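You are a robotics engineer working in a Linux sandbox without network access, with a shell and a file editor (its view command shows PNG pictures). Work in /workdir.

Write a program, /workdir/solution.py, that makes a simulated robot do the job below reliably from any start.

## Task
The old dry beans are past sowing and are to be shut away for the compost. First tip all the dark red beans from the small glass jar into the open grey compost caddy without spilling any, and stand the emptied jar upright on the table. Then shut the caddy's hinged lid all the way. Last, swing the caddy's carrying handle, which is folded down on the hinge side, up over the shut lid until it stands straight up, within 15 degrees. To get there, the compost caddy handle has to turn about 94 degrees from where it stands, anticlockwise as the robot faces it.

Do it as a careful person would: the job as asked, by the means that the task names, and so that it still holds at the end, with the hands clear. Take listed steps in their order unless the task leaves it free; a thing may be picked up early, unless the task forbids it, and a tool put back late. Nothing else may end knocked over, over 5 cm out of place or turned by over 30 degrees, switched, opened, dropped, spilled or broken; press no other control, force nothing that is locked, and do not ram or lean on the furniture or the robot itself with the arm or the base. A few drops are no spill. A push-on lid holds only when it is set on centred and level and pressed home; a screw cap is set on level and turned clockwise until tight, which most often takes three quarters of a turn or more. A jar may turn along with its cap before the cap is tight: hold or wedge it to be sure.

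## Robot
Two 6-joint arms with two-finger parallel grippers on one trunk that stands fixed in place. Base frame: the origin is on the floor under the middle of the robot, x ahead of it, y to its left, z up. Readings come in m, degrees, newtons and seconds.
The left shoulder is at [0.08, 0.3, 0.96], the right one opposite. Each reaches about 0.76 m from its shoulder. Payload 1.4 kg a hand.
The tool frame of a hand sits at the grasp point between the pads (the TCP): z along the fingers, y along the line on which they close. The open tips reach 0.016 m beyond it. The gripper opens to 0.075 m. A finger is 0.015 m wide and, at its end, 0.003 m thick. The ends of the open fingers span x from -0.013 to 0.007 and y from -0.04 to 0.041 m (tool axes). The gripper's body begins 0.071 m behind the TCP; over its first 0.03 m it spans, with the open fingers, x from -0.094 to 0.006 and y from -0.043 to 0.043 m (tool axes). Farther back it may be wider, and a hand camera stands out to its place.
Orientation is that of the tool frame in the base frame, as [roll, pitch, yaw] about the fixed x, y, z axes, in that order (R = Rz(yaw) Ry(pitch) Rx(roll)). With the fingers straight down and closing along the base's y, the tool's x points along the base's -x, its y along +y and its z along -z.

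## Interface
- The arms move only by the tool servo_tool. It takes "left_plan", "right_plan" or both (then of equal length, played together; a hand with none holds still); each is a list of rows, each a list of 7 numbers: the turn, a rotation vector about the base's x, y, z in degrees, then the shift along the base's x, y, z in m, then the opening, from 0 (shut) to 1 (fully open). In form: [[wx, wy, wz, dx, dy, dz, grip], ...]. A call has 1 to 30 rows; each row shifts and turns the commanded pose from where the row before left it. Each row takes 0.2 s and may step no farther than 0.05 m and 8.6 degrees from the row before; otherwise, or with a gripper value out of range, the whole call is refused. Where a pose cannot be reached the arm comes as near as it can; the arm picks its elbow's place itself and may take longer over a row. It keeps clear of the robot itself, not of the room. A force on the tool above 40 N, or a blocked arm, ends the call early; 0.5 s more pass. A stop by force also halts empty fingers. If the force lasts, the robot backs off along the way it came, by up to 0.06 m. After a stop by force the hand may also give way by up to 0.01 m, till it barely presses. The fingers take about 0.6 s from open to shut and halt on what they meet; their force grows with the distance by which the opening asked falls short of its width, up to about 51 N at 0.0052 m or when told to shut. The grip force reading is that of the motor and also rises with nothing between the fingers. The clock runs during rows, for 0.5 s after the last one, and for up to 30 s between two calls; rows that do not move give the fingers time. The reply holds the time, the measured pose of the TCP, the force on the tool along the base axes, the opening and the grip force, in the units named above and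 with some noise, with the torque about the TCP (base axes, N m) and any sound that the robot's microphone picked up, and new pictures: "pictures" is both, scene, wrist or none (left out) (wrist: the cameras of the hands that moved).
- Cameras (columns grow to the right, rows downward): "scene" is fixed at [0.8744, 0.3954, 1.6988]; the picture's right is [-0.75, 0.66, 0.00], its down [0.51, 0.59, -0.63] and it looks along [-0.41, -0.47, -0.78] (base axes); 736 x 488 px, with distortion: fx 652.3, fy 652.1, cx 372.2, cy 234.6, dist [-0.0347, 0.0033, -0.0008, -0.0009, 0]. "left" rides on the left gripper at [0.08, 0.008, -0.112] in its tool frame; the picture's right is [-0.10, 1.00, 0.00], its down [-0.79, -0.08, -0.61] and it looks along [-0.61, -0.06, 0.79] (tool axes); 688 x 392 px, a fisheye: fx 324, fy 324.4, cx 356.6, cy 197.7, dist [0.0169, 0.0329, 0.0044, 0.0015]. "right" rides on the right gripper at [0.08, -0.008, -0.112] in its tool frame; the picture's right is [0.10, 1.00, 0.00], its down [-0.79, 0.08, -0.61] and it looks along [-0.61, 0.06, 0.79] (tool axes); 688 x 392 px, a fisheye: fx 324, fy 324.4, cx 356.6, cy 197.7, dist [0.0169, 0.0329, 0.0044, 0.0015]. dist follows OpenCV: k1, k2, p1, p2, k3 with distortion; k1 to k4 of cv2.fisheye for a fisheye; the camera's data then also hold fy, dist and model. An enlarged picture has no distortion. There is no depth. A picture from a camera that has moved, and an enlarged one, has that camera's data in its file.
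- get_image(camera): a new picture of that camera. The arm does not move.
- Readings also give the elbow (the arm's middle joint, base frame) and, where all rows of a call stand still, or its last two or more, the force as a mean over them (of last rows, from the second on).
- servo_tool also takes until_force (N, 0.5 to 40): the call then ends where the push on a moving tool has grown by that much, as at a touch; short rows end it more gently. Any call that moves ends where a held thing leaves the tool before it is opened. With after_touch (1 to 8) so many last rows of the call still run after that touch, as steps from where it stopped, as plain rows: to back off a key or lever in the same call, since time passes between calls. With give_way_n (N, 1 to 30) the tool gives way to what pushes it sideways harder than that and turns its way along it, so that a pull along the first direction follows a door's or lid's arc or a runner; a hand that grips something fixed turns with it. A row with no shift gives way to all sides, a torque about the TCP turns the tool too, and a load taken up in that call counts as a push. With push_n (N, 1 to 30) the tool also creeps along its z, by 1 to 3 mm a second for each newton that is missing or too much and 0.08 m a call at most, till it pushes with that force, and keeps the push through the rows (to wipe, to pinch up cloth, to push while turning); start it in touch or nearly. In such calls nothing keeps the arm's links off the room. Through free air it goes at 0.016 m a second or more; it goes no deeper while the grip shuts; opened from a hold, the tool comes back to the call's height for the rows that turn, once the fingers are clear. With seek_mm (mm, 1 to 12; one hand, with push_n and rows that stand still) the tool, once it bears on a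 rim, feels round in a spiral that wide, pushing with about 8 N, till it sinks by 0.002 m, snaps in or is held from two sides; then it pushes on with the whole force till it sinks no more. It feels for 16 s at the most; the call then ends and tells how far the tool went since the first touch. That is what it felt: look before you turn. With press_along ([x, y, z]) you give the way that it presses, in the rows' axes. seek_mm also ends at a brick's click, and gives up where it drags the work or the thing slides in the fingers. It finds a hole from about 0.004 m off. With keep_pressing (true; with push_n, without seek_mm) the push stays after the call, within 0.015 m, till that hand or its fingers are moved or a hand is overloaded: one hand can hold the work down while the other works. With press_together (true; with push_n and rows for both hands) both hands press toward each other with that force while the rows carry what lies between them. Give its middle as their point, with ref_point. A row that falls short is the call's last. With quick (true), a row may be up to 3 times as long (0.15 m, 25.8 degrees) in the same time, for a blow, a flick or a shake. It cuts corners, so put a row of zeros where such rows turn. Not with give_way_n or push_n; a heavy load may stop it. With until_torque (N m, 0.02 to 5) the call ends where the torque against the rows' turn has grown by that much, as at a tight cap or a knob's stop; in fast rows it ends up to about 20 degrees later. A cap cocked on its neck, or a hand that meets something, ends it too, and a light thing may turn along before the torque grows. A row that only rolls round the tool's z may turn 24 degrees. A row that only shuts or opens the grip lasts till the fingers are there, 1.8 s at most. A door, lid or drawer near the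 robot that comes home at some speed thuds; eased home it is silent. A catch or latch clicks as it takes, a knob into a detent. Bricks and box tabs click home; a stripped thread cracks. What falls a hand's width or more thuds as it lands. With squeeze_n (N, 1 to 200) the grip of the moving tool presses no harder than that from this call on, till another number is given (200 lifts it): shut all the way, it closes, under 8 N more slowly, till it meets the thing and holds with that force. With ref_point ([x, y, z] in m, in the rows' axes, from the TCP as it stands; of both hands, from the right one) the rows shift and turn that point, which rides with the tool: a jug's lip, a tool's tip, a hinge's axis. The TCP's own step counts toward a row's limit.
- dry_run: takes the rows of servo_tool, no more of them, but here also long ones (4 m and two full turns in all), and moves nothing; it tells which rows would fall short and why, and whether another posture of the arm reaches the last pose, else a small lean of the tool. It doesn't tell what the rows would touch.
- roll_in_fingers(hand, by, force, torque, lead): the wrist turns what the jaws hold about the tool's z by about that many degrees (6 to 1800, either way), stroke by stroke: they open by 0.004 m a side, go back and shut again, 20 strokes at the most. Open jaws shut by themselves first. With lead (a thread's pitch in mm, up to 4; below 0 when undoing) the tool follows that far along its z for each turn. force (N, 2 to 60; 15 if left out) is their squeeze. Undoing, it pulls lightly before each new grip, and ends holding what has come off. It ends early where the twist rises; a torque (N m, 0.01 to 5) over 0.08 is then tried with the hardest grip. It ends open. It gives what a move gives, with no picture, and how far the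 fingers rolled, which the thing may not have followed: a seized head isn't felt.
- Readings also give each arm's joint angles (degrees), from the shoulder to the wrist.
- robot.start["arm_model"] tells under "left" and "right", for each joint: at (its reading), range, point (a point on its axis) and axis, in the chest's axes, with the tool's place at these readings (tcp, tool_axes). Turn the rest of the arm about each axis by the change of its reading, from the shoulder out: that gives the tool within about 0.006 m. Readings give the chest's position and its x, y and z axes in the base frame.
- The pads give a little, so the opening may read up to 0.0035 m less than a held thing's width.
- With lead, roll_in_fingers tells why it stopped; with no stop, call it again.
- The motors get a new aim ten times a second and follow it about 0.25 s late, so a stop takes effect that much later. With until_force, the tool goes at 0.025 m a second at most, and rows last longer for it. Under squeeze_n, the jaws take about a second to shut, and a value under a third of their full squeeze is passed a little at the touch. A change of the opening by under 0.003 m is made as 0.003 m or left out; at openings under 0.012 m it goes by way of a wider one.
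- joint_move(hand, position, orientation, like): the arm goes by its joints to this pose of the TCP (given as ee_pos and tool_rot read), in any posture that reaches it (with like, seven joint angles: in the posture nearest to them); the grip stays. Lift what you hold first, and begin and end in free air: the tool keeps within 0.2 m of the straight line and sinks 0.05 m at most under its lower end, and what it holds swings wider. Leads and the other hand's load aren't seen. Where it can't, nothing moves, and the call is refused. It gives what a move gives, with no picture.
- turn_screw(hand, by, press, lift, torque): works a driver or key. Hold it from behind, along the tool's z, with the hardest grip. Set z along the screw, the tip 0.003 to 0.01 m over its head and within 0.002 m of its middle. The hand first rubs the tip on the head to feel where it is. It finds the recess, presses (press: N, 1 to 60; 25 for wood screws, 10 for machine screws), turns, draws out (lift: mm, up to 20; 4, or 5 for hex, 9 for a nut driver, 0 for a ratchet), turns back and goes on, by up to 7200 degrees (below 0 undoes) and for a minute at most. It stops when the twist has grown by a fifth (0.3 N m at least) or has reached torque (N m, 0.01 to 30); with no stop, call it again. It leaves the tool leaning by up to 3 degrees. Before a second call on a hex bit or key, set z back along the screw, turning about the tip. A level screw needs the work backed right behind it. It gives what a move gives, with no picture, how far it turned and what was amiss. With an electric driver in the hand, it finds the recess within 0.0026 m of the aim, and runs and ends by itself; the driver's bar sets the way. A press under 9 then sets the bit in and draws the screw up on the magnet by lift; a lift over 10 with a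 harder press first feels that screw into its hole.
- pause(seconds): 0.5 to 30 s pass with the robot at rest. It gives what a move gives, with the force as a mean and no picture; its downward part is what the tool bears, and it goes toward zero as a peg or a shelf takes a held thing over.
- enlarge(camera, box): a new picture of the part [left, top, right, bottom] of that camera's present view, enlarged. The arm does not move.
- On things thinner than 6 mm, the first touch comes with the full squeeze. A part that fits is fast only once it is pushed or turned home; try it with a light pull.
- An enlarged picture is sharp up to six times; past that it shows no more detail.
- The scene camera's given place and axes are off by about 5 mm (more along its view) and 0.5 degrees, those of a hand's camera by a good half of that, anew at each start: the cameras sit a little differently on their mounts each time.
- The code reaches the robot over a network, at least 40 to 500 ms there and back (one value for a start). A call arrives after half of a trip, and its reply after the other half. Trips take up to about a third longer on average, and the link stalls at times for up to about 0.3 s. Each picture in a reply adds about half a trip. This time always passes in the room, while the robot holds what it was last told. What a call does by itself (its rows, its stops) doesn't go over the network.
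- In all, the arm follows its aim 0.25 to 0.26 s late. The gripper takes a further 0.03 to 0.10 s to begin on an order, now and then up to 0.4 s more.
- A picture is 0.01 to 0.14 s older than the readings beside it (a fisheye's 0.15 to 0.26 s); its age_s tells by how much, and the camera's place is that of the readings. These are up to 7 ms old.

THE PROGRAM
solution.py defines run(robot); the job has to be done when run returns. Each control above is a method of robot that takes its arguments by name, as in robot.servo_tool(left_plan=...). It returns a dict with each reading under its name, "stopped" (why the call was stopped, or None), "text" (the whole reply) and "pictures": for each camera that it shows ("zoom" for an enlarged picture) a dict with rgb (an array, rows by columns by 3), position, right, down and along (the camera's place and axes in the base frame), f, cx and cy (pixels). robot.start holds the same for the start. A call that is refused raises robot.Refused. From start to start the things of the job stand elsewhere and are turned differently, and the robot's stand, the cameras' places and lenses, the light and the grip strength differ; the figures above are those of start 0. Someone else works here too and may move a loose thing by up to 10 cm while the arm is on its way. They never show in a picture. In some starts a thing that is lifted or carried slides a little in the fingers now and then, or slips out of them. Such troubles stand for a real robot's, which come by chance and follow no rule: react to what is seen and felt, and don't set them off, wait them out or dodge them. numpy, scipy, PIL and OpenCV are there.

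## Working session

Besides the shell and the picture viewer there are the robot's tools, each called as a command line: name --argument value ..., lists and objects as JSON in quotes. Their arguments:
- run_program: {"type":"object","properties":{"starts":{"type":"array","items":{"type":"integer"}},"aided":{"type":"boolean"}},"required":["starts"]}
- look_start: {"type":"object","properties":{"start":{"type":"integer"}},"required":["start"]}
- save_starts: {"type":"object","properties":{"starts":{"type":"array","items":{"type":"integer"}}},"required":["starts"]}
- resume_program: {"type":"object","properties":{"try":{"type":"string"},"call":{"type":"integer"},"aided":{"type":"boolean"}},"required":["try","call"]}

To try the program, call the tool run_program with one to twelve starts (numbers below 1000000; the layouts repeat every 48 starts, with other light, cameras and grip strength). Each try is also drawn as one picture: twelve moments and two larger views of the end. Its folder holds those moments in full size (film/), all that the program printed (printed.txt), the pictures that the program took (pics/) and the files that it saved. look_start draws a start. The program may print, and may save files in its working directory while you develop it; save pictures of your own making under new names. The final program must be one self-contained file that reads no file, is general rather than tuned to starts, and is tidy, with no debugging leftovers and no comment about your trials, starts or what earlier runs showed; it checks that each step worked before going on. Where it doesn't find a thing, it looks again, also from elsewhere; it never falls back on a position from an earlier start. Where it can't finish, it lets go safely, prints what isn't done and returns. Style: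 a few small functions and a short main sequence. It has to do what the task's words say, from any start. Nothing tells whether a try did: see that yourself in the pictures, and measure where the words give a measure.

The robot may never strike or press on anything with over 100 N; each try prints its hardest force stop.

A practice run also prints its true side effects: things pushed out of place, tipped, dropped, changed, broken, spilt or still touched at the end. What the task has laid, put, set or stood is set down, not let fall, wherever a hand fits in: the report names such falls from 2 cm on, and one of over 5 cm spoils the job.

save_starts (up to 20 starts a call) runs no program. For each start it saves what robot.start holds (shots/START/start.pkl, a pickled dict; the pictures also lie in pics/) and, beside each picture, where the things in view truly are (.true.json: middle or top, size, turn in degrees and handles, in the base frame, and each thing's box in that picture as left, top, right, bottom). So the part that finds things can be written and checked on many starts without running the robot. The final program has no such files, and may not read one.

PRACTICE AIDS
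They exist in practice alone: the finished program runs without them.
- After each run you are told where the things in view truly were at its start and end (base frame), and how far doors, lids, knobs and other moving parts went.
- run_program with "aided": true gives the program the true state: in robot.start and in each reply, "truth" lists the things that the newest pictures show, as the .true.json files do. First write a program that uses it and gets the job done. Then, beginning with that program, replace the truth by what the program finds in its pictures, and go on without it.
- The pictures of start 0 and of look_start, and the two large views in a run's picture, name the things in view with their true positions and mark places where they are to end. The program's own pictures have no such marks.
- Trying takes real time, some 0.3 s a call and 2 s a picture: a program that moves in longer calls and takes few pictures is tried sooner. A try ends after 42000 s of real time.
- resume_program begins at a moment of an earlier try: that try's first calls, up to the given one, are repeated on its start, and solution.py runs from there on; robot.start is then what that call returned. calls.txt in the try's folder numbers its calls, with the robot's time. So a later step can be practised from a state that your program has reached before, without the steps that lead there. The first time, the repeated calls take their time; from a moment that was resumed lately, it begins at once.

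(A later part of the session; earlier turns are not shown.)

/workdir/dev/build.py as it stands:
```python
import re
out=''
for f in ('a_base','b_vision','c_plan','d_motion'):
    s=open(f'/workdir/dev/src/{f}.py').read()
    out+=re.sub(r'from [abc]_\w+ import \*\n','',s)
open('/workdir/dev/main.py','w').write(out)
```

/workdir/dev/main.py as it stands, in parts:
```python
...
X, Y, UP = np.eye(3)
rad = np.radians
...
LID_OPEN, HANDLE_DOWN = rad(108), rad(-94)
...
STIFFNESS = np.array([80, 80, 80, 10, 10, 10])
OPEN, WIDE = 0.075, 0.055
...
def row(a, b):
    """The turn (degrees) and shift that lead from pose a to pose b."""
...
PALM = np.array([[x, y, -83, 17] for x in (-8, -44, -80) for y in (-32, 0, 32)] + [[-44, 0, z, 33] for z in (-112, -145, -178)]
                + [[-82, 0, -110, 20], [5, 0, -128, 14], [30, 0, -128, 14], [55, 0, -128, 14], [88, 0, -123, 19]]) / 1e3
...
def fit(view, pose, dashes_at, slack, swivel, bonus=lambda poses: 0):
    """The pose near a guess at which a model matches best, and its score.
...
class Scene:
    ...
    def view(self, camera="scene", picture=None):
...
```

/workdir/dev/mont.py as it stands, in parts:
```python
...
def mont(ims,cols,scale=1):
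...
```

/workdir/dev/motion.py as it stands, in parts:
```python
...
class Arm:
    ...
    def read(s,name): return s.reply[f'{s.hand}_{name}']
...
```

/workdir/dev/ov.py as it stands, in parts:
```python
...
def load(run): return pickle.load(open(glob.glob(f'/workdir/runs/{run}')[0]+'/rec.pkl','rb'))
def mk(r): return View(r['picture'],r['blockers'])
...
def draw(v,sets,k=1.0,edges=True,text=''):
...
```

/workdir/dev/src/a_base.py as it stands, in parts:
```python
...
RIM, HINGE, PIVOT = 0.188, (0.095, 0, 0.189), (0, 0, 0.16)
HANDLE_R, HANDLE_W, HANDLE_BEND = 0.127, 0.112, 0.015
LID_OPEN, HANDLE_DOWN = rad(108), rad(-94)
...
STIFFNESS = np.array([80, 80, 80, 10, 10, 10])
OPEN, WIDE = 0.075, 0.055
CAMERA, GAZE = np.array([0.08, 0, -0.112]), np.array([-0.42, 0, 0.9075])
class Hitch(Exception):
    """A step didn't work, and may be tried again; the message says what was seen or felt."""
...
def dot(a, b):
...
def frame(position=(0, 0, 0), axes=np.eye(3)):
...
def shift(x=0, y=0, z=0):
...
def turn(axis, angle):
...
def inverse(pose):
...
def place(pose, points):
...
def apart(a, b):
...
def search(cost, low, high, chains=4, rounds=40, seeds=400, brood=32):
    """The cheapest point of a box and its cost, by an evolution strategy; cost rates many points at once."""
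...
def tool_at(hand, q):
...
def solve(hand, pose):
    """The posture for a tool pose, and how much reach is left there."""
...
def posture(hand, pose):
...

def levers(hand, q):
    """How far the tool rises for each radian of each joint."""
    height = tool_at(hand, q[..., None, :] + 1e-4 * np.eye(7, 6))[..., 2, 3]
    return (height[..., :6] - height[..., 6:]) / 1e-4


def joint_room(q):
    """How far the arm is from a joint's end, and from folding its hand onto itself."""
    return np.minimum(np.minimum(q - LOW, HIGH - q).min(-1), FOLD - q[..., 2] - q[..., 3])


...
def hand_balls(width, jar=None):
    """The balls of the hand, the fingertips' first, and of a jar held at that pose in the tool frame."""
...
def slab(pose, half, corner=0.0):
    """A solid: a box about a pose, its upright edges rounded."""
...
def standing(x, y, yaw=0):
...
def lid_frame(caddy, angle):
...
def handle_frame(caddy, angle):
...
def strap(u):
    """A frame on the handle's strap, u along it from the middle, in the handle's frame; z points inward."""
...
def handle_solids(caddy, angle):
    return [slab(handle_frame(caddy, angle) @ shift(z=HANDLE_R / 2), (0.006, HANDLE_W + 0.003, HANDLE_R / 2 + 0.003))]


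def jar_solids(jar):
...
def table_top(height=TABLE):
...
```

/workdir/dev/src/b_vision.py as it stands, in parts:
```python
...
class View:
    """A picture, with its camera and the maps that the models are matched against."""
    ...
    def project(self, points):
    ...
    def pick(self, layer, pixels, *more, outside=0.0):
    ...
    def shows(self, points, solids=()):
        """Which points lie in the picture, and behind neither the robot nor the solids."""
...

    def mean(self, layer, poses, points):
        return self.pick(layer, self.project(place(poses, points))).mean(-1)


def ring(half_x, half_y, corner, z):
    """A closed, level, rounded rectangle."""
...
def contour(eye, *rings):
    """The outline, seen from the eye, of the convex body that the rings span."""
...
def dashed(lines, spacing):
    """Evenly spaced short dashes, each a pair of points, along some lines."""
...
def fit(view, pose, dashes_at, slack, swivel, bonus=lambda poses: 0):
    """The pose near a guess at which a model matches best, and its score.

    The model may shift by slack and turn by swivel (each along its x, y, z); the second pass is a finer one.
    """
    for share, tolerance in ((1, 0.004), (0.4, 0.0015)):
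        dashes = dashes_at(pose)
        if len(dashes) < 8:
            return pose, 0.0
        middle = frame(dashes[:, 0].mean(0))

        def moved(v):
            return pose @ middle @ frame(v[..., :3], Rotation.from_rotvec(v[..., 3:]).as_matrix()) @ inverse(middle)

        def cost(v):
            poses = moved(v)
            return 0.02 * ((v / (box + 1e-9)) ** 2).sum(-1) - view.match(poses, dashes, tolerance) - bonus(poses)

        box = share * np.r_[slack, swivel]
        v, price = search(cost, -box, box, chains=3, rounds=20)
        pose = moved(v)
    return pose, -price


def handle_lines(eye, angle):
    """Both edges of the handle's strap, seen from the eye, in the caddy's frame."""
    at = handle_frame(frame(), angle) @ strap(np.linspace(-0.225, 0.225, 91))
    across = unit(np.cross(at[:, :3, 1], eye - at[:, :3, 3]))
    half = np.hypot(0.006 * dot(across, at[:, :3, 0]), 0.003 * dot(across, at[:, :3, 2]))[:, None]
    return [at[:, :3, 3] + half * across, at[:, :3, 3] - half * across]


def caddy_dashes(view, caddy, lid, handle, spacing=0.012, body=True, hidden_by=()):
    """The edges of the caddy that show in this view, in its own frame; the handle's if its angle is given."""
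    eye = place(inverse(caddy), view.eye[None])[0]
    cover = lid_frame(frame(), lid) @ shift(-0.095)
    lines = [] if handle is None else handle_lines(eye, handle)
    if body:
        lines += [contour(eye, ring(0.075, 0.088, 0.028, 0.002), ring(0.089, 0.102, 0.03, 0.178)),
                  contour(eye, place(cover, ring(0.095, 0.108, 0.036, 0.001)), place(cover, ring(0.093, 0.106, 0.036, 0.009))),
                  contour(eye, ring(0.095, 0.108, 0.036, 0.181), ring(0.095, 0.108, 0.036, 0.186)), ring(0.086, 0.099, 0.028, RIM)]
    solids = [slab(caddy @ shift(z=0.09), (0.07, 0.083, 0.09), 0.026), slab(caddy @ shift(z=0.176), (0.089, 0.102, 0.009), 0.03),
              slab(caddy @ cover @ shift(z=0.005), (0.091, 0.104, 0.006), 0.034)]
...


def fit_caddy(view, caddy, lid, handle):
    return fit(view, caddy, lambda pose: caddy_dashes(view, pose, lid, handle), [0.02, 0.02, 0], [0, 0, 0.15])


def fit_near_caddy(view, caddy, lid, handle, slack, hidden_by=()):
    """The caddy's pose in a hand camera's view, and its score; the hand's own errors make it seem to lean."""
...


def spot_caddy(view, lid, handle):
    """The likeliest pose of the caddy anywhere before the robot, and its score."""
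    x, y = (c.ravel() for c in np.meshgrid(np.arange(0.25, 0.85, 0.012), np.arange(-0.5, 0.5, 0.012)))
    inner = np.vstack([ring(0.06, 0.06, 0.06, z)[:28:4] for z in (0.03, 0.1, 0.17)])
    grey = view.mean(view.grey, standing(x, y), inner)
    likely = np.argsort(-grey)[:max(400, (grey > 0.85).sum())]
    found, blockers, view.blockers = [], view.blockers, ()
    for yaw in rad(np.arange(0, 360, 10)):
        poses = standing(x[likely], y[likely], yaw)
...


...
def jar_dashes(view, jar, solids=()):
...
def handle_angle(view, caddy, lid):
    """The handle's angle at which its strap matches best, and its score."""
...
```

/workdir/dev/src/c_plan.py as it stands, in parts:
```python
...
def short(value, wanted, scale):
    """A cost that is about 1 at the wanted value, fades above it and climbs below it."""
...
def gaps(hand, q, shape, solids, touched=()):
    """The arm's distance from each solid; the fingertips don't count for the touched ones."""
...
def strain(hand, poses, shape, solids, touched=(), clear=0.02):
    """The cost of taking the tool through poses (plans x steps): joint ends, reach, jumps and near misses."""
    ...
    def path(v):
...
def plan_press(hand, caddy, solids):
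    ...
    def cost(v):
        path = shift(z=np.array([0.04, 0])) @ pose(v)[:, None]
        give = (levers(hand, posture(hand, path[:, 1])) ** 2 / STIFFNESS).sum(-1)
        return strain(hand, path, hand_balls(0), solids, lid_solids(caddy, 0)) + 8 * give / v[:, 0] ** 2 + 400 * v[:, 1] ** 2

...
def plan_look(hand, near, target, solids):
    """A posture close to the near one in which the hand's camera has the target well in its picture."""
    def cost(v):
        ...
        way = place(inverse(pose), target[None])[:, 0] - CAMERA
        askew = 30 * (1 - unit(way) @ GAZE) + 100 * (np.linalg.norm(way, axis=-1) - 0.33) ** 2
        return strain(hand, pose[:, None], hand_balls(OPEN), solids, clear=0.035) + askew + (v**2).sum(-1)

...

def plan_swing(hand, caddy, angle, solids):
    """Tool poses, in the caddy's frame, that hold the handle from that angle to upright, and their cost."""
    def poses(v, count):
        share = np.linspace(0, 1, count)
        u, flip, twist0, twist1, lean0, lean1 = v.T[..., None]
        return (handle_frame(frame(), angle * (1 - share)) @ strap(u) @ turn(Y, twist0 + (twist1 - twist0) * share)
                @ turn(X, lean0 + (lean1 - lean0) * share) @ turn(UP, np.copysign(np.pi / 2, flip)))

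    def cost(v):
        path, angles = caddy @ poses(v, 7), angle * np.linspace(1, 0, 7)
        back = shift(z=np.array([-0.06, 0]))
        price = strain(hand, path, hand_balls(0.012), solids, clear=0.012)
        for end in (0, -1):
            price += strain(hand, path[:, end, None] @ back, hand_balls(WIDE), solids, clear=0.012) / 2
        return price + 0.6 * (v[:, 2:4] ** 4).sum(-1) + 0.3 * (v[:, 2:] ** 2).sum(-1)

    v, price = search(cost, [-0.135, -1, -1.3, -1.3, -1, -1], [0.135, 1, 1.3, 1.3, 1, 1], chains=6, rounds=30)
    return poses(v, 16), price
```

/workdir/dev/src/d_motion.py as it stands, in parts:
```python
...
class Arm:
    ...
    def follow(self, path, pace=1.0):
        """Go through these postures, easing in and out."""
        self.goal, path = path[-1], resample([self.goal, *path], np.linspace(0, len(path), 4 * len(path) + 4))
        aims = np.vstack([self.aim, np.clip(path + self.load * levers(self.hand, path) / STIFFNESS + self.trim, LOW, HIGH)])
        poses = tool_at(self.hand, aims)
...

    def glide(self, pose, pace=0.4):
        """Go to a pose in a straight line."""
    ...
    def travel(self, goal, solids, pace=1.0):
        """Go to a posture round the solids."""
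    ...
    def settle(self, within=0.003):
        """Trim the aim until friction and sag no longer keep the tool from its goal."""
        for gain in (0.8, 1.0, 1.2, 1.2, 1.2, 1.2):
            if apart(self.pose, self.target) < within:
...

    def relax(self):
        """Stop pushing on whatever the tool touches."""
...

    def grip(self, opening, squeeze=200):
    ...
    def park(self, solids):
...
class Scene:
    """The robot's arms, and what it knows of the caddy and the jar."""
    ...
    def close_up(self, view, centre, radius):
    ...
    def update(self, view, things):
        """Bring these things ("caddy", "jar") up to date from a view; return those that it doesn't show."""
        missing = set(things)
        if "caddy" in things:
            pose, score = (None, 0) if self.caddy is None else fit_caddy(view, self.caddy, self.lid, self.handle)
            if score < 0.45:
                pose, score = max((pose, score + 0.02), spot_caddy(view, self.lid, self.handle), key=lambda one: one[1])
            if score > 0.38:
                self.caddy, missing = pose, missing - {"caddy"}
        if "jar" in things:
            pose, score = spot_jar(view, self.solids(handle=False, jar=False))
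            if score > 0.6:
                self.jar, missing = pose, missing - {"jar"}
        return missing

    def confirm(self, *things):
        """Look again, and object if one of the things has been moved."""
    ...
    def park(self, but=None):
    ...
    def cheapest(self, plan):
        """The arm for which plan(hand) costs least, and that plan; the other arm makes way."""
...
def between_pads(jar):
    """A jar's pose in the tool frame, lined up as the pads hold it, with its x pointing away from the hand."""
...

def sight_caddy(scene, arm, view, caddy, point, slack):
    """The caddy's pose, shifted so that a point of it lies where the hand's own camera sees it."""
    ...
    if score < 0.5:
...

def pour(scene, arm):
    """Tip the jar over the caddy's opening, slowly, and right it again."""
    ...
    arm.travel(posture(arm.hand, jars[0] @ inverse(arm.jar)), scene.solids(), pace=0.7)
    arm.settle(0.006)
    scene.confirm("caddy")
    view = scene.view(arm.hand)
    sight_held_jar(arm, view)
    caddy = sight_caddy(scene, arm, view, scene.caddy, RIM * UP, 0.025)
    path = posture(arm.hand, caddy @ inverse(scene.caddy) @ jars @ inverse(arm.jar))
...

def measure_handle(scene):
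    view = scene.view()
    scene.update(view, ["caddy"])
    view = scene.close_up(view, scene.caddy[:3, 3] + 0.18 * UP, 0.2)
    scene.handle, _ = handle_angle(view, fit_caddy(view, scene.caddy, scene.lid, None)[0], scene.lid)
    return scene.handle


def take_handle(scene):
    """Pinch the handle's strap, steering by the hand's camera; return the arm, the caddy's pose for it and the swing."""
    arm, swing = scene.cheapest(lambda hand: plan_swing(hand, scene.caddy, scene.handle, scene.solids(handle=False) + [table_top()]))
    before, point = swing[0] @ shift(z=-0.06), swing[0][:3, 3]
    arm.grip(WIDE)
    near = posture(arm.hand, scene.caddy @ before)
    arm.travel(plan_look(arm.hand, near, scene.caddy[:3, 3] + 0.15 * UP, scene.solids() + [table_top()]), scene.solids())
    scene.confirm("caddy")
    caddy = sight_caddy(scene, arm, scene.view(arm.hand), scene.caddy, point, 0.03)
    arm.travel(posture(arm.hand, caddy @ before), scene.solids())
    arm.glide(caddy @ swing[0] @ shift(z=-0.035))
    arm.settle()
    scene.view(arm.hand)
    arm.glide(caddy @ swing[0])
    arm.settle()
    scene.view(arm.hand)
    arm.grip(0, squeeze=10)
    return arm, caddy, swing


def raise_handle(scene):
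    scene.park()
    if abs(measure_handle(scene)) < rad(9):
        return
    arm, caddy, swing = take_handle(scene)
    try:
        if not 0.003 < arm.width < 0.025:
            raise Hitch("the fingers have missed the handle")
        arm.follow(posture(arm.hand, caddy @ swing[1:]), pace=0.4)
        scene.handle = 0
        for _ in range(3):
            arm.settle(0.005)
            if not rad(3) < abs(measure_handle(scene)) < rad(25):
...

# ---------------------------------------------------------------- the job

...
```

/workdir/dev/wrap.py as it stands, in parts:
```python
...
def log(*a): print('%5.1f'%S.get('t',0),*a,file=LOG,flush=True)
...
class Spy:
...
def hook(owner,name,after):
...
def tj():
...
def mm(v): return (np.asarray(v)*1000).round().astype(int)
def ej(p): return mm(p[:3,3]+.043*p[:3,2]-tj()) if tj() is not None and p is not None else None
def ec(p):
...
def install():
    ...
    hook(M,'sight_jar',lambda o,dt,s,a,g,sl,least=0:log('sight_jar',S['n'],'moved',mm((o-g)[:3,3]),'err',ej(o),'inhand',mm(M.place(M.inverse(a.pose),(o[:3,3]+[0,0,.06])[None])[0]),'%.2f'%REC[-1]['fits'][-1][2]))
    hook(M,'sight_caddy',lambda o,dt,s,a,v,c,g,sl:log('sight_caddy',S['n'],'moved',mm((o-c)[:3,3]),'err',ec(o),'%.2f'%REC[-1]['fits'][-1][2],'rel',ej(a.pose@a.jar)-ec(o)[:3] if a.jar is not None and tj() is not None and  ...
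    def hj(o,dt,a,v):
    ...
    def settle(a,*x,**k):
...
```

View /workdir/dev/v.png

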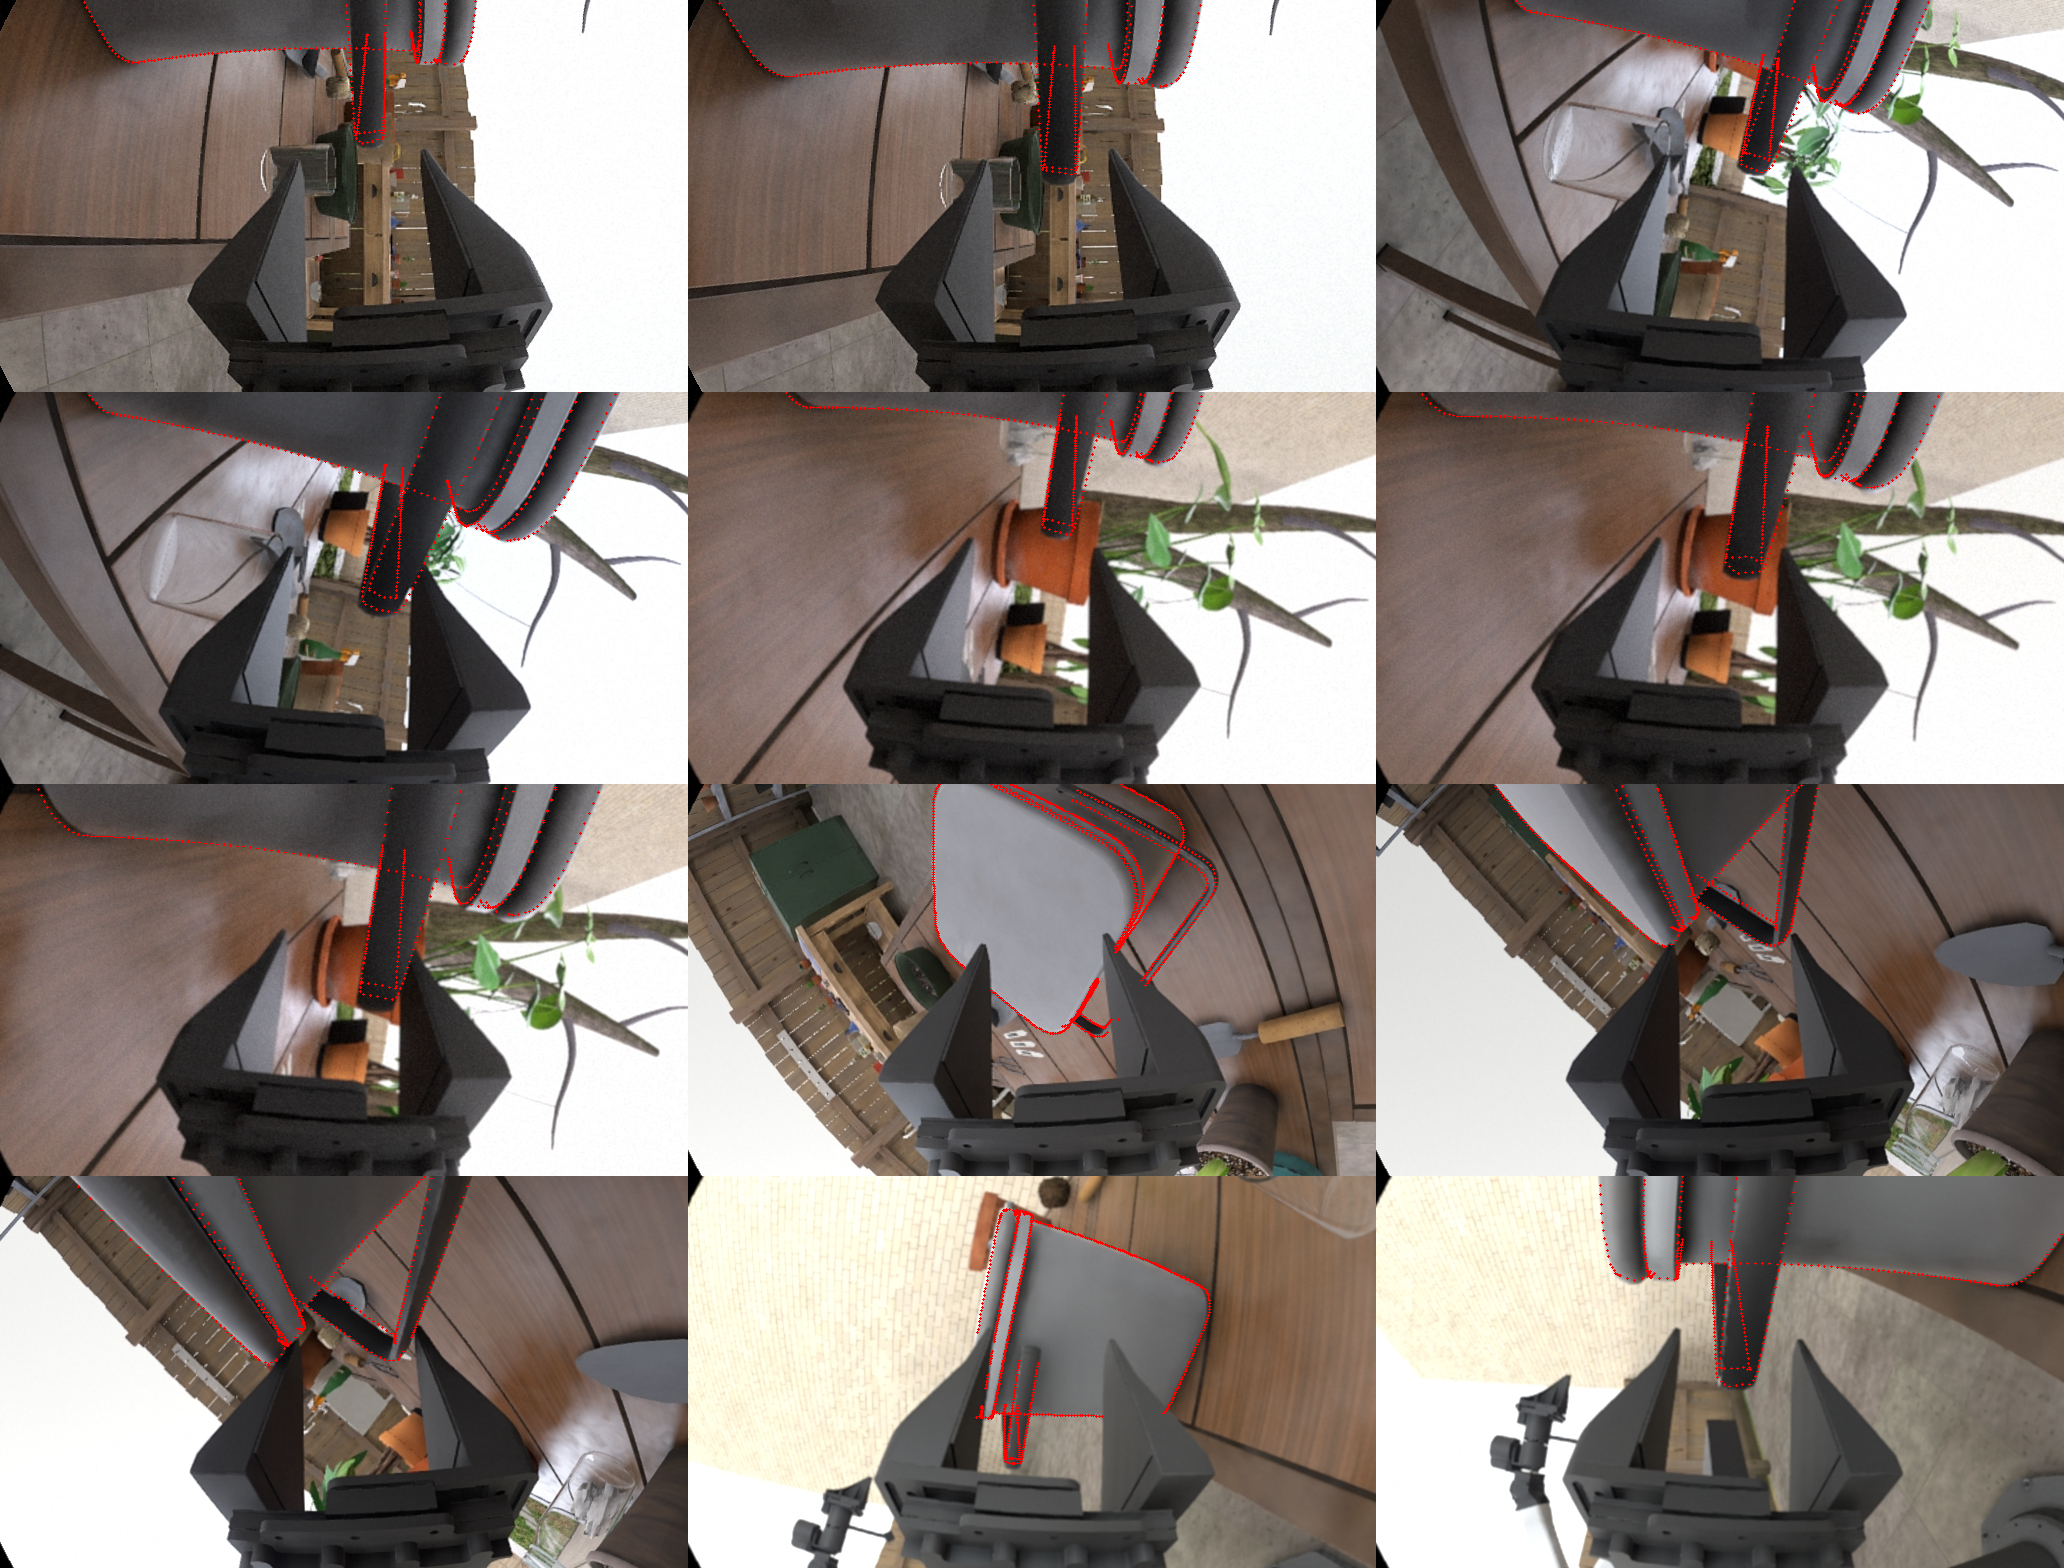

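```bash
cd /workdir/dev; cp -r src src_024; cp main.py main_024.py; python - <<'E'
import re
def sub(f,a,b,n=1):
    s=open(f).read(); assert s.count(a)>=1,(f,a); open(f,'w').write(s.replace(a,b))
A,B='src/a_base.py','src/b_vision.py'
sub(A,"HANDLE_R, HANDLE_W, HANDLE_BEND = 0.127, 0.112, 0.015","HANDLE_R, HANDLE_W, HANDLE_BEND, STRAP = 0.127, 0.113, 0.015, (0.0075, 0.0027)")
sub(A,"(0.006, HANDLE_W + 0.003, HANDLE_R / 2 + 0.003)","(STRAP[0], HANDLE_W + STRAP[1], HANDLE_R / 2 + STRAP[1])")
sub(B,"0.006 * dot(across, at[:, :3, 0]), 0.003 * dot(across, at[:, :3, 2])","STRAP[0] * dot(across, at[:, :3, 0]), STRAP[1] * dot(across, at[:, :3, 2])")
s=open(B).read()
a=s.index('def caddy_dashes'); b=s.index('def fit_caddy')
s=s[:a]+'''def rings(*sections):
    """Level sections of the caddy, each given as half its depth, its corners' radius and its height."""
    return [ring(half, half + 0.013, corner, z) for half, corner, z in sections]


TUB = rings((0.075, 0.028, 0.002), (0.0885, 0.03, 0.178))
BAND = rings((0.095, 0.038, 0.178), (0.095, 0.038, RIM))
MOUTH = rings((0.086, 0.028, RIM))
COVER = np.vstack(rings((0.091, 0.032, -0.0005), (0.095, 0.036, 0.004), (0.095, 0.036, 0.008), (0.0935, 0.034, 0.011), (0.09, 0.031, 0.0125)))


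def caddy_dashes(view, caddy, lid, handle, spacing=0.012, body=True, hidden_by=()):
    """The edges of the caddy that show in this view, in its own frame; the handle's if its angle is given."""
    eye = place(inverse(caddy), view.eye[None])[0]
    cover = lid_frame(frame(), lid) @ shift(-0.095)
    lines = [] if handle is None else handle_lines(eye, handle)
    if body:
        lines += [contour(eye, *TUB), contour(eye, place(cover, COVER)), *BAND, *MOUTH]
    solids = [slab(caddy @ shift(z=0.09), (0.07, 0.083, 0.09), 0.026), slab(caddy @ shift(z=0.14), (0.08, 0.093, 0.04), 0.028),
              slab(caddy @ shift(z=0.182), (0.092, 0.105, 0.005), 0.036), slab(caddy @ cover @ shift(z=0.006), (0.09, 0.103, 0.006), 0.034)]
    dashes = dashed(lines, spacing)
    return dashes[view.shows(place(caddy, dashes[:, 0]), [*solids, *hidden_by])]


'''+s[b:]
open(B,'w').write(s)
E
python build.py; head -30 g1.py; ls /workdir/shots/0
```

```text
from ov import *
import os
np.set_printoptions(precision=1,suppress=True,linewidth=200)
for run in sys.argv[1:]:
  for d in sorted(glob.glob(f'/workdir/runs/{run}')):
    if not os.path.exists(d+'/rec.pkl'): continue
    print(d)
    for r in pickle.load(open(d+'/rec.pkl','rb')):
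        if r['step']=='tip_beans' and r['camera']!='scene' and len(r['fits'])==1 and r['n']<45:
            v=mk(r); g,f,sc=r['fits'][0]; tj=np.array(r['truth']['jar of bean seeds']['centre'])
            out=unit((f[:3,3]-BASE['right'])*[1,1,0]); side=np.cross(UP,out)
            o=''
            for sw in (.06,.14,.14):
                p,s=fit_jar(v,frame(f[:3,3]),[],[.015,.015,.02],[sw,sw,0])
                e=(p[:3,3]+.043*p[:3,2]-tj)*1e3
                camh=place(inverse(p),v.eye[None])[0]
                o+=' | %.2f tilt %4.1f %4.1f e %3.0f %3.0f %3.0f camh %3.0f d%3.0f'%(s,-np.degrees(p[:3,2]@out),np.degrees(p[:3,2]@side),e@out,e@side,e[2],camh[2]*1e3,np.hypot(*camh[:2])*1e3)
            print(r['n'],o)
pics
start.pkl
```

```bash
cd /workdir/dev; cat > k4.py <<'E'
import sys,pickle,glob,json,importlib; sys.path.insert(0,'/workdir/dev')
import numpy as np
M=importlib.import_module(sys.argv[1])
np.set_printoptions(precision=2,suppress=True,linewidth=200)
def tc(T):
    c,l=T['compost caddy'],T['compost caddy lid']; d=np.array(l['pivot'][:2])-c['centre'][:2]; return M.standing(*c['centre'][:2],np.arctan2(d[1],d[0]))
class Rb: pass
E=[]
for s in range(60):
    st=pickle.load(open(f'/workdir/shots/{s}/start.pkl','rb')); J=json.load(open(glob.glob(f'/workdir/shots/{s}/pics/*scene.true.json')[0]))
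    J=J if isinstance(J,list) else next(v for v in J.values() if isinstance(v,list)); T={t['name']:t for t in J}
    r=Rb(); r.start=st; sc=M.Scene(r); v=sc.view(picture=st['pictures']['scene'])
    p,score=M.spot_caddy(v,M.LID_OPEN,M.HANDLE_DOWN); e=M.row(tc(T),p); E.append([s,e[3]*1e3,e[4]*1e3,e[2],score])
E=np.array(E); print('open mean',E[:,1:].mean(0),'sd',E[:,1:].std(0),'min score',np.sort(E[:,4])[:5]); print(E[np.argsort(-np.hypot(E[:,1],E[:,2]))[:4]])
E=[]
for d in sorted(glob.glob('/workdir/runs/02[04]*')):
    for r in pickle.load(open(d+'/rec.pkl','rb')):
        if r['camera']=='scene' and r['step'] in('press_lid','raise_handle') and np.any(r['picture'].get('dist',0)):
            v=M.View(r['picture'],r['blockers']); t=tc(r['truth']); h=np.radians(r['truth']['compost caddy handle']['now'])
            p,score=M.fit_caddy(v,M.shift(.006,-.006)@t,0,h); e=M.row(t,p); E.append([r['n'],e[3]*1e3,e[4]*1e3,e[2],score])
E=np.array(E); print('shut',len(E),'mean',E[:,1:].mean(0),'sd',E[:,1:].std(0),'min score',np.sort(E[:,4])[:5])
E
export OMP_NUM_THREADS=1; python k4.py main_024 > o1.txt 2>&1 & python k4.py main > o2.txt 2>&1; wait; cat o1.txt o2.txt
```

```text
open mean [-0.97 -1.62  0.08  0.55] sd [7.31 7.1  0.59 0.05] min score [0.41 0.43 0.47 0.47 0.47]
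[[ 54.   -28.42  17.89   1.34   0.41]
 [ 46.    -2.41 -21.39   0.85   0.62]
 [  9.   -13.75  -9.45  -0.37   0.55]
 [ 51.   -15.98  -2.48  -0.37   0.47]]
shut 69 mean [ 1.92 -7.83 -0.27  0.49] sd [4.72 7.45 1.02 0.04] min score [0.33 0.37 0.39 0.44 0.45]
open mean [-0.86 -1.64 -0.05  0.56] sd [7.26 7.25 0.58 0.05] min score [0.42 0.43 0.47 0.47 0.48]
[[ 54.   -28.33  17.06   0.47   0.42]
 [ 46.    -1.16 -24.98   0.24   0.55]
 [  9.   -14.46  -8.55  -1.08   0.52]
 [ 51.   -15.32  -2.22  -0.67   0.49]]
shut 69 mean [ 2.5  -7.26 -0.03  0.5 ] sd [4.37 6.55 1.27 0.05] min score [0.31 0.32 0.33 0.45 0.45]
```

```bash
cd /workdir/dev; cat > k5.py <<'E'
from ov import *
ims=[]
for run in sys.argv[1:]:
    R=[r for r in load(run) if r['camera']!='scene' and r['held'] is not None and r['fits']]
    for r in R[:3]:
        v=mk(r); g,f,s=r['fits'][0]
        h=inverse(between_pads(inverse(r['pose'])@f))
        im=draw(v,[(f,jar_dashes(v,f))],1.6,edges=False)[:520,230:900].copy(); cv2.putText(im,'%s %d p%.0f h%.0f'%(run,r['n'],np.degrees(-np.arcsin(h[2,2])),h[2,3]*1e3),(5,22),0,.7,(0,255,255),2); ims.append(im)
cv2.imwrite('v.png',mont(ims,3))
E
python k5.py 024_start12 024_start25
```

```text
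(no output)
```

View /workdir/dev/v.png

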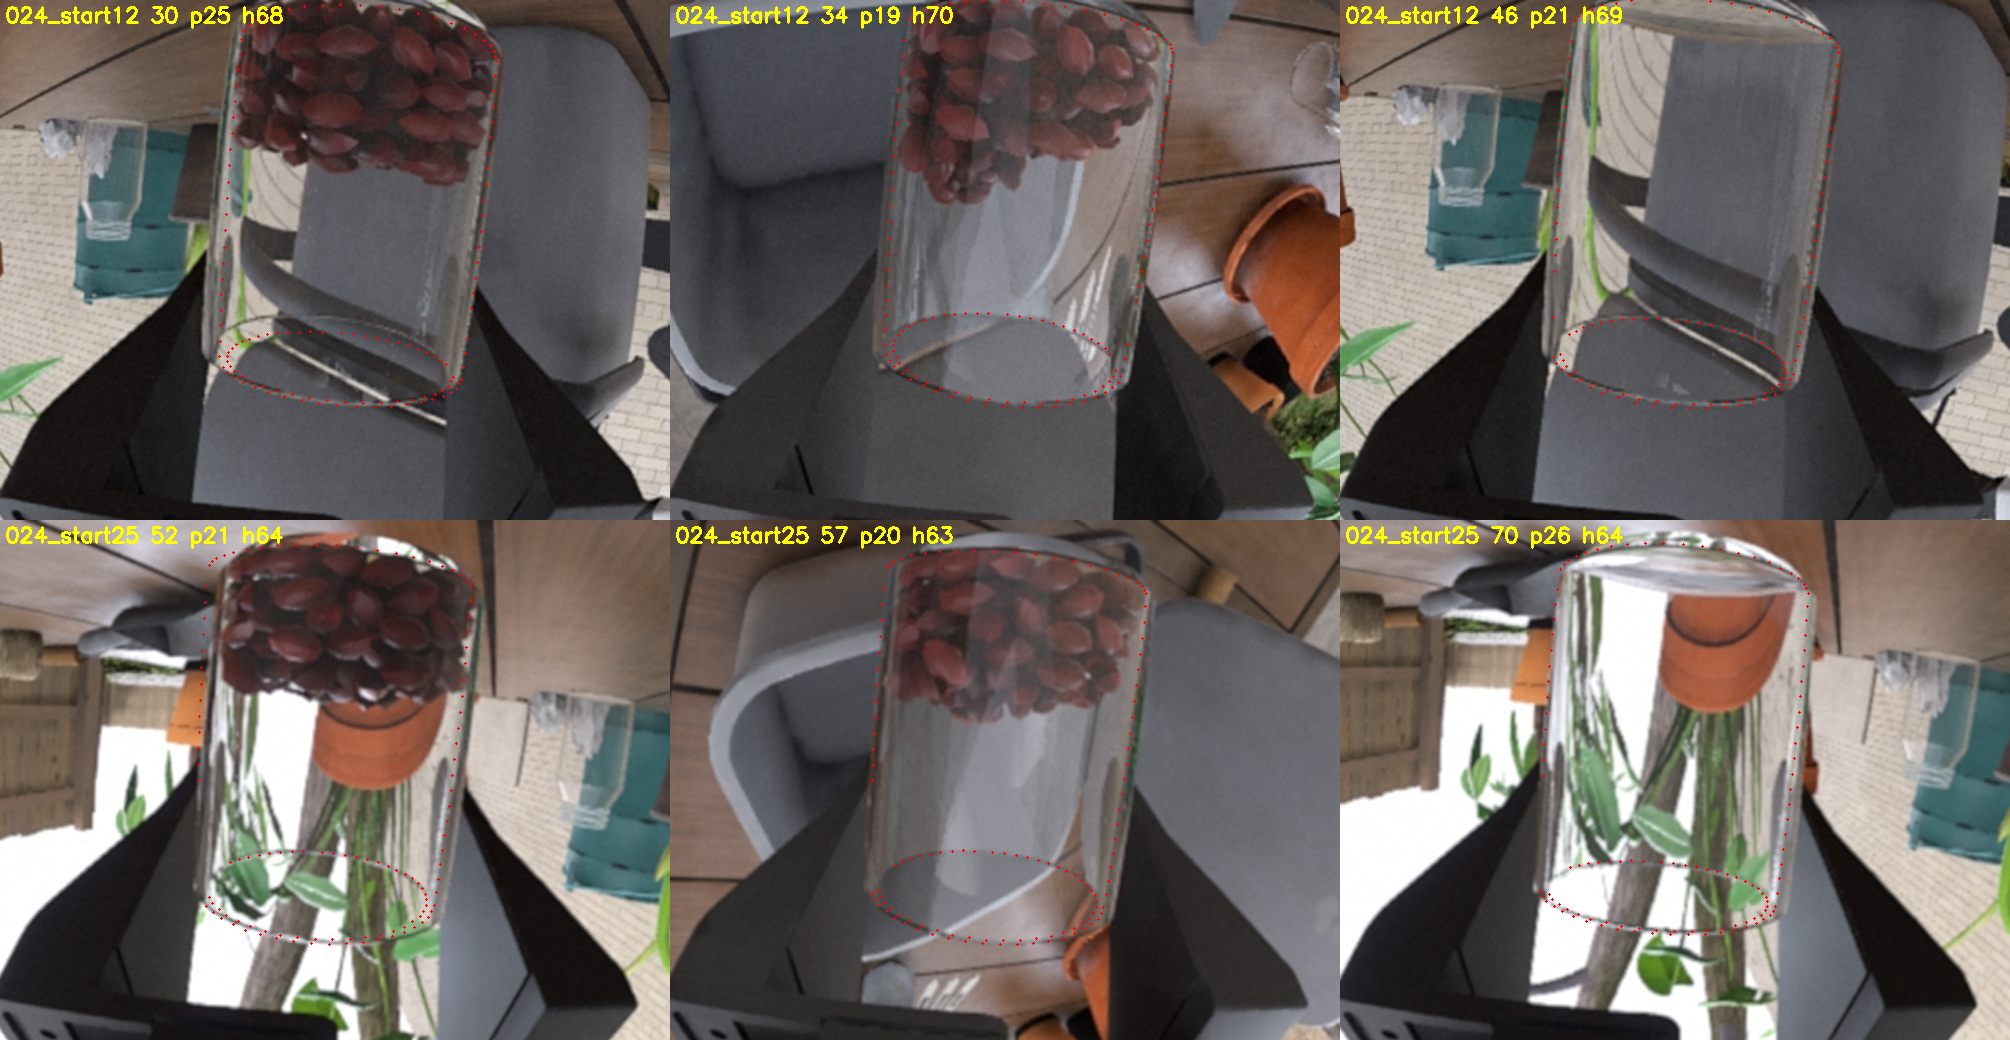

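```bash
cd /workdir/dev; cat > ed.py <<'E'
A,B,C,D=('/workdir/dev/src/%s.py'%n for n in ('a_base','b_vision','c_plan','d_motion'))
W='/workdir/dev/wrap.py'
def sub(f,a,b):
    s=open(f).read(); assert s.count(a)==1,(f,s.count(a),a); open(f,'w').write(s.replace(a,b))
def cut(f,a,b,new):
    s=open(f).read(); i=s.index(a); j=s.index(b,i+1) if b else len(s); open(f,'w').write(s[:i]+new+s[j:])
E
python - <<'E'
from ed import *
sub(A,"OPEN, WIDE = 0.075, 0.055","OPEN, WIDE, FORK = 0.075, 0.042, 0.023")
cut(A,"def levers","def joint_room",'''def levers(hand, q):
    """How far the tool moves for each radian of each joint."""
    at = tool_at(hand, q[..., None, :] + 1e-4 * np.eye(7, 6))[..., :3, 3]
    return (at[..., :6, :] - at[..., 6:, :]) / 1e-4


''')
sub(C,"(levers(hand, posture(hand, path[:, 1])) ** 2","(levers(hand, posture(hand, path[:, 1]))[..., 2] ** 2")
sub(D,"self.load * levers(self.hand, path) / STIFFNESS","self.load * levers(self.hand, path)[..., 2] / STIFFNESS")
cut(D,"        for gain in (0.8, 1.0","    def relax",'''        ways = levers(self.hand, self.goal)
        for gain in (0.8, 1.0, 1.0, 1.2, 1.2, 1.2):
            if apart(self.pose, self.target) < within:
                return
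            mend = ways @ np.linalg.solve(ways.T @ ways + 0.004 * np.eye(3), (self.target - self.pose)[:3, 3])
            self.trim = np.clip(self.trim + gain * mend, -0.06, 0.06)
            self.follow([self.goal])

''')
sub(B,"for share, tolerance in ((1, 0.004), (0.4, 0.0015)):","for share, tolerance, chains in ((1, 0.004, 6), (0.4, 0.0015, 3)):")
sub(B,"search(cost, -box, box, chains=3, rounds=20)","search(cost, -box, box, chains=chains, rounds=22)")
cut(B,"def fit_near_caddy","def spot_caddy",'''CORE = np.vstack([ring(0.06, 0.07, 0.03, z)[:28:3] for z in (0.03, 0.08, 0.13, 0.18)])


def fit_near_caddy(view, caddy, lid, handle, slack, hidden_by=()):
    """The caddy's pose in a hand camera's view, and its score; the hand's own errors make it seem to lean."""
    core = CORE[view.shows(place(caddy, CORE), hidden_by)]
    greyness = (lambda poses: 0.3 * view.mean(view.grey, poses, core, outside=0.8)) if len(core) else (lambda poses: 0.25)
    return fit(view, caddy, lambda pose: caddy_dashes(view, pose, lid, handle, 0.005, True, hidden_by), [slack] * 3, [2.5 * slack] * 3, greyness)


''')
sub(B,'''    def mean(self, layer, poses, points):
        return self.pick(layer, self.project(place(poses, points))).mean(-1)''','''    def mean(self, layer, poses, points, outside=0.0):
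        return self.pick(layer, self.project(place(poses, points)), outside=outside).mean(-1)''')
sub(B,'''def spot_caddy(view, lid, handle):
    """The likeliest pose of the caddy anywhere before the robot, and its score."""''','''def spot_caddy(view, lid, handle, yaws):
    """The likeliest pose of the caddy anywhere before the robot, at one of these yaws, and its score."""''')
sub(B,'''    inner = np.vstack([ring(0.06, 0.06, 0.06, z)[:28:4] for z in (0.03, 0.1, 0.17)])
''','''    inner = np.vstack([ring(0.06, 0.06, 0.06, z)[:28:4] for z in (0.03, 0.1, 0.17)])
''')
sub(B,"for yaw in rad(np.arange(0, 360, 10)):","for yaw in yaws:")
cut(D,'''        if "caddy" in things:
            pose, score = (None''','''        if "jar" in things''','''        if "caddy" in things:
            found, yaws = [], rad(np.arange(0, 360, 10))
            handle = self.handle if self.lid else None
            if self.caddy is not None:
                found = [fit_caddy(view, self.caddy, self.lid, handle)]
                yaws = np.arctan2(self.caddy[1, 0], self.caddy[0, 0]) + rad(np.arange(-50, 60, 10))
            if not found or found[0][1] < 0.45:
                found.append(spot_caddy(view, self.lid, handle, yaws))
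            pose, score = max(found, key=lambda one: one[1])
            if score > 0.38:
                self.caddy, missing = pose, missing - {"caddy"}
''')
cut(D,"def sight_caddy","def pour",'''def sight_caddy(scene, arm, view, guess, slack):
    """The caddy's pose as the hand's own camera sees it."""
    held = [] if arm.jar is None else jar_solids(arm.pose @ arm.jar)
    pose, score = fit_near_caddy(view, guess, scene.lid, scene.handle, slack, held)
    if score < 0.55:
        raise Hitch("the caddy doesn't stand where the hand expects it")
    return pose


def lined_up(caddy, seen, point):
    """The caddy's pose, shifted so that a point of it lies where it was seen."""
    return frame(place(seen, point[None])[0] - place(caddy, point[None])[0]) @ caddy


''')
sub(D,"caddy = sight_caddy(scene, arm, view, scene.caddy, RIM * UP, 0.025)","caddy = lined_up(scene.caddy, sight_caddy(scene, arm, view, scene.caddy, 0.03), RIM * UP)")
sub(D,'''        arm.settle(0.006)
        scene.view(arm.hand)
''','''        arm.settle(0.006)
''')
cut(D,"def measure_handle","# ---------------------------------------------------------------- the job",'''def measure_handle(scene):
    view = scene.view()
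    scene.update(view, ["caddy"])
    view = scene.close_up(view, scene.caddy[:3, 3] + 0.18 * UP, 0.2)
    angle, _ = handle_angle(view, fit_caddy(view, scene.caddy, scene.lid, None)[0], scene.lid)
    scene.handle = angle if abs(angle) < rad(75) else np.copysign(HANDLE_DOWN, angle)
    return scene.handle


def reach_handle(scene, arm, fork):
    """Bring the open fingers round the strap, steering by the hand's camera; return the caddy's pose for that hand."""
    arm.grip(WIDE)
    near = posture(arm.hand, scene.caddy @ fork @ shift(z=-0.07))
    arm.travel(plan_look(arm.hand, near, scene.caddy[:3, 3] + 0.14 * UP, scene.solids() + [table_top()]), scene.solids())
    scene.confirm("caddy")
    seen = sight_caddy(scene, arm, scene.view(arm.hand), scene.caddy, 0.045)
    arm.travel(posture(arm.hand, lined_up(scene.caddy, seen, fork[:3, 3]) @ fork @ shift(z=-0.07)), scene.solids())
    for back, slack in ((0.04, 0.025), (0, 0.012)):
        seen = sight_caddy(scene, arm, scene.view(arm.hand), seen, slack)
        caddy = lined_up(scene.caddy, seen, fork[:3, 3])
        arm.glide(caddy @ fork @ shift(z=-back))
        arm.settle()
    scene.view(arm.hand)
    return caddy


def raise_handle(scene):
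    """Swing the handle up between fingers that don't pinch it, so that the arm's errors can't drag the caddy."""
    scene.park()
    if abs(measure_handle(scene)) < rad(9):
        return
    arm, swing = scene.cheapest(lambda hand: plan_swing(hand, scene.caddy, scene.handle, scene.solids(handle=False) + [table_top()]))
    caddy = reach_handle(scene, arm, swing[0])
    try:
        arm.grip(FORK, squeeze=10)
        arm.follow(posture(arm.hand, caddy @ swing[1:]), pace=0.4)
        scene.handle = 0
        scene.view(arm.hand)
        for _ in range(3):
            arm.settle(0.005)
            if not rad(4) < abs(measure_handle(scene)) < rad(25):
                break
            arm.glide(handle_frame(caddy, -scene.handle) @ inverse(handle_frame(caddy, 0)) @ arm.target, pace=0.3)
    finally:
        arm.grip(WIDE)
        arm.glide(arm.target @ shift(z=-0.07))
    scene.park()
    if abs(measure_handle(scene)) > rad(9):
        raise Hitch("the handle doesn't stand straight up")


''')
sub(C,"- 0.33) ** 2","- 0.36) ** 2")
cut(C,"def plan_swing",None,'''def plan_swing(hand, caddy, angle, solids):
    """Tool poses, in the caddy's frame, that have the strap between the fingers from that angle to upright, and their cost."""
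    def poses(v, count):
        share = np.linspace(0, 1, count)
        u, flip, depth, twist0, twist1, lean0, lean1 = v.T[..., None]
        return (handle_frame(frame(), angle * (1 - share)) @ strap(u) @ turn(Y, twist0 + (twist1 - twist0) * share)
                @ turn(X, lean0 + (lean1 - lean0) * share) @ turn(UP, np.copysign(np.pi / 2, flip)) @ shift(z=depth))

    def cost(v):
        path, back = caddy @ poses(v, 7), shift(z=np.array([-0.07, 0]))
        price = strain(hand, path, hand_balls(FORK), solids, clear=0.012)
        price += short(gaps(hand, posture(hand, path), PALM, handle_solids(caddy, angle * np.linspace(1, 0, 7))), 0.012, 0.008).mean((1, 2))
        for end in (0, -1):
            price += strain(hand, path[:, end, None] @ back, hand_balls(WIDE), solids, clear=0.012) / 2
        return price + ((v[:, 2] - 0.012) / 0.012) ** 2 + 0.6 * (v[:, 3:5] ** 4).sum(-1) + 0.3 * (v[:, 3:] ** 2).sum(-1)

    v, price = search(cost, [-0.135, -1, 0, -1.3, -1.3, -1, -1], [0.135, 1, 0.012, 1.3, 1.3, 1, 1], chains=6, rounds=36)
    return poses(v, 16), price
''')
sub(W,"hook(M,'sight_caddy',lambda o,dt,s,a,v,c,g,sl:log('sight_caddy',S['n'],'moved',mm((o-c)[:3,3]),'err',ec(o),'%.2f'%REC[-1]['fits'][-1][2],'rel',ej(a.pose@a.jar)-ec(o)[:3] if a.jar is not None and tj() is not None and tc() is not None else ''))",
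 "hook(M,'sight_caddy',lambda o,dt,s,a,v,c,sl:log('sight_caddy',S['n'],'turn',M.row(c,o)[:3].round(),'%.2f'%REC[-1]['fits'][-1][2]))\n    hook(M,'lined_up',lambda o,dt,c,se,p:log('   lined_up',mm((o-c)[:3,3]),'err',ec(o)))")
E
python build.py; cat e10.py
```

```text
import sys,pickle,time; sys.path.insert(0,'/workdir/dev/src')
from c_plan import *
np.set_printoptions(precision=0,suppress=True,linewidth=170)
L=pickle.load(open('/workdir/dev/layouts.pkl','rb'))
deg=np.degrees
for s in range(int(sys.argv[1]),48,2):
    t=time.time(); c=standing(*L[s]['caddy']); j=standing(*L[s]['jar']); R=TRUNK+[PLANTS]
    W=R+body_solids(c)+lid_solids(c,LID_OPEN)+handle_solids(c,HANDLE_DOWN)
    h,k=plan_grasp('right',j,W); yaw=np.arctan2(h[1,2],h[0,2]); h0=turn(UP,-yaw)@h
    o='%2d G%4.1f p%2.0f h%2.0f d%3.0f'%(s,k,deg(-np.arcsin(h[2,2])),h0[2,3]*1e3,h0[0,3]*1e3)
    W=R+[table_top()]+body_solids(c)+jar_solids(j)
    o+=' | N %5.1f %5.1f'%tuple(min(99,plan_nudge(h,c,W+handle_solids(c,HANDLE_DOWN))[1]) for h in BASE)
    S={h:plan_press(h,c,W+handle_solids(c,HANDLE_DOWN)) for h in BASE}; b=min(S,key=lambda h:S[h][1]); P=S[b][0]; lv=levers(b,posture(b,P))
    o+=' | P %s %4.1f pitch%3.0f give%4.1f wr%4.0f'%(b[0],S[b][1],deg(-np.arcsin(P[2,2])),(lv**2/STIFFNESS).sum()*1e3,np.abs(lv[3:]).max()*1e3)
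    S={h:plan_swing(h,c,HANDLE_DOWN,W+lid_solids(c,0)) for h in BASE}; b=min(S,key=lambda h:S[h][1]); P=S[b][0]
    W2=W+lid_solids(c,0)+handle_solids(c,HANDLE_DOWN); near=posture(b,c@P[0]@shift(z=-.06)); tg=c[:3,3]+.15*UP; q=plan_look(b,near,tg,W2); way=place(inverse(tool_at(b,q)),tg[None])[0]-CAMERA
    o+=' | H %s %5.1f y%4.0f g%3.0f'%(b[0],S[b][1],P[0,1,3]*1e3,gaps(b,posture(b,c@P),hand_balls(.012),W+lid_solids(c,0)).min()*1e3)+' look %2.0f d%3.0f dq%3.0f'%(deg(np.arccos(unit(way)@GAZE)),np.linalg.norm(way)*1e3,deg(np.abs(q-near).max()))
    print(o,flush=True)
```

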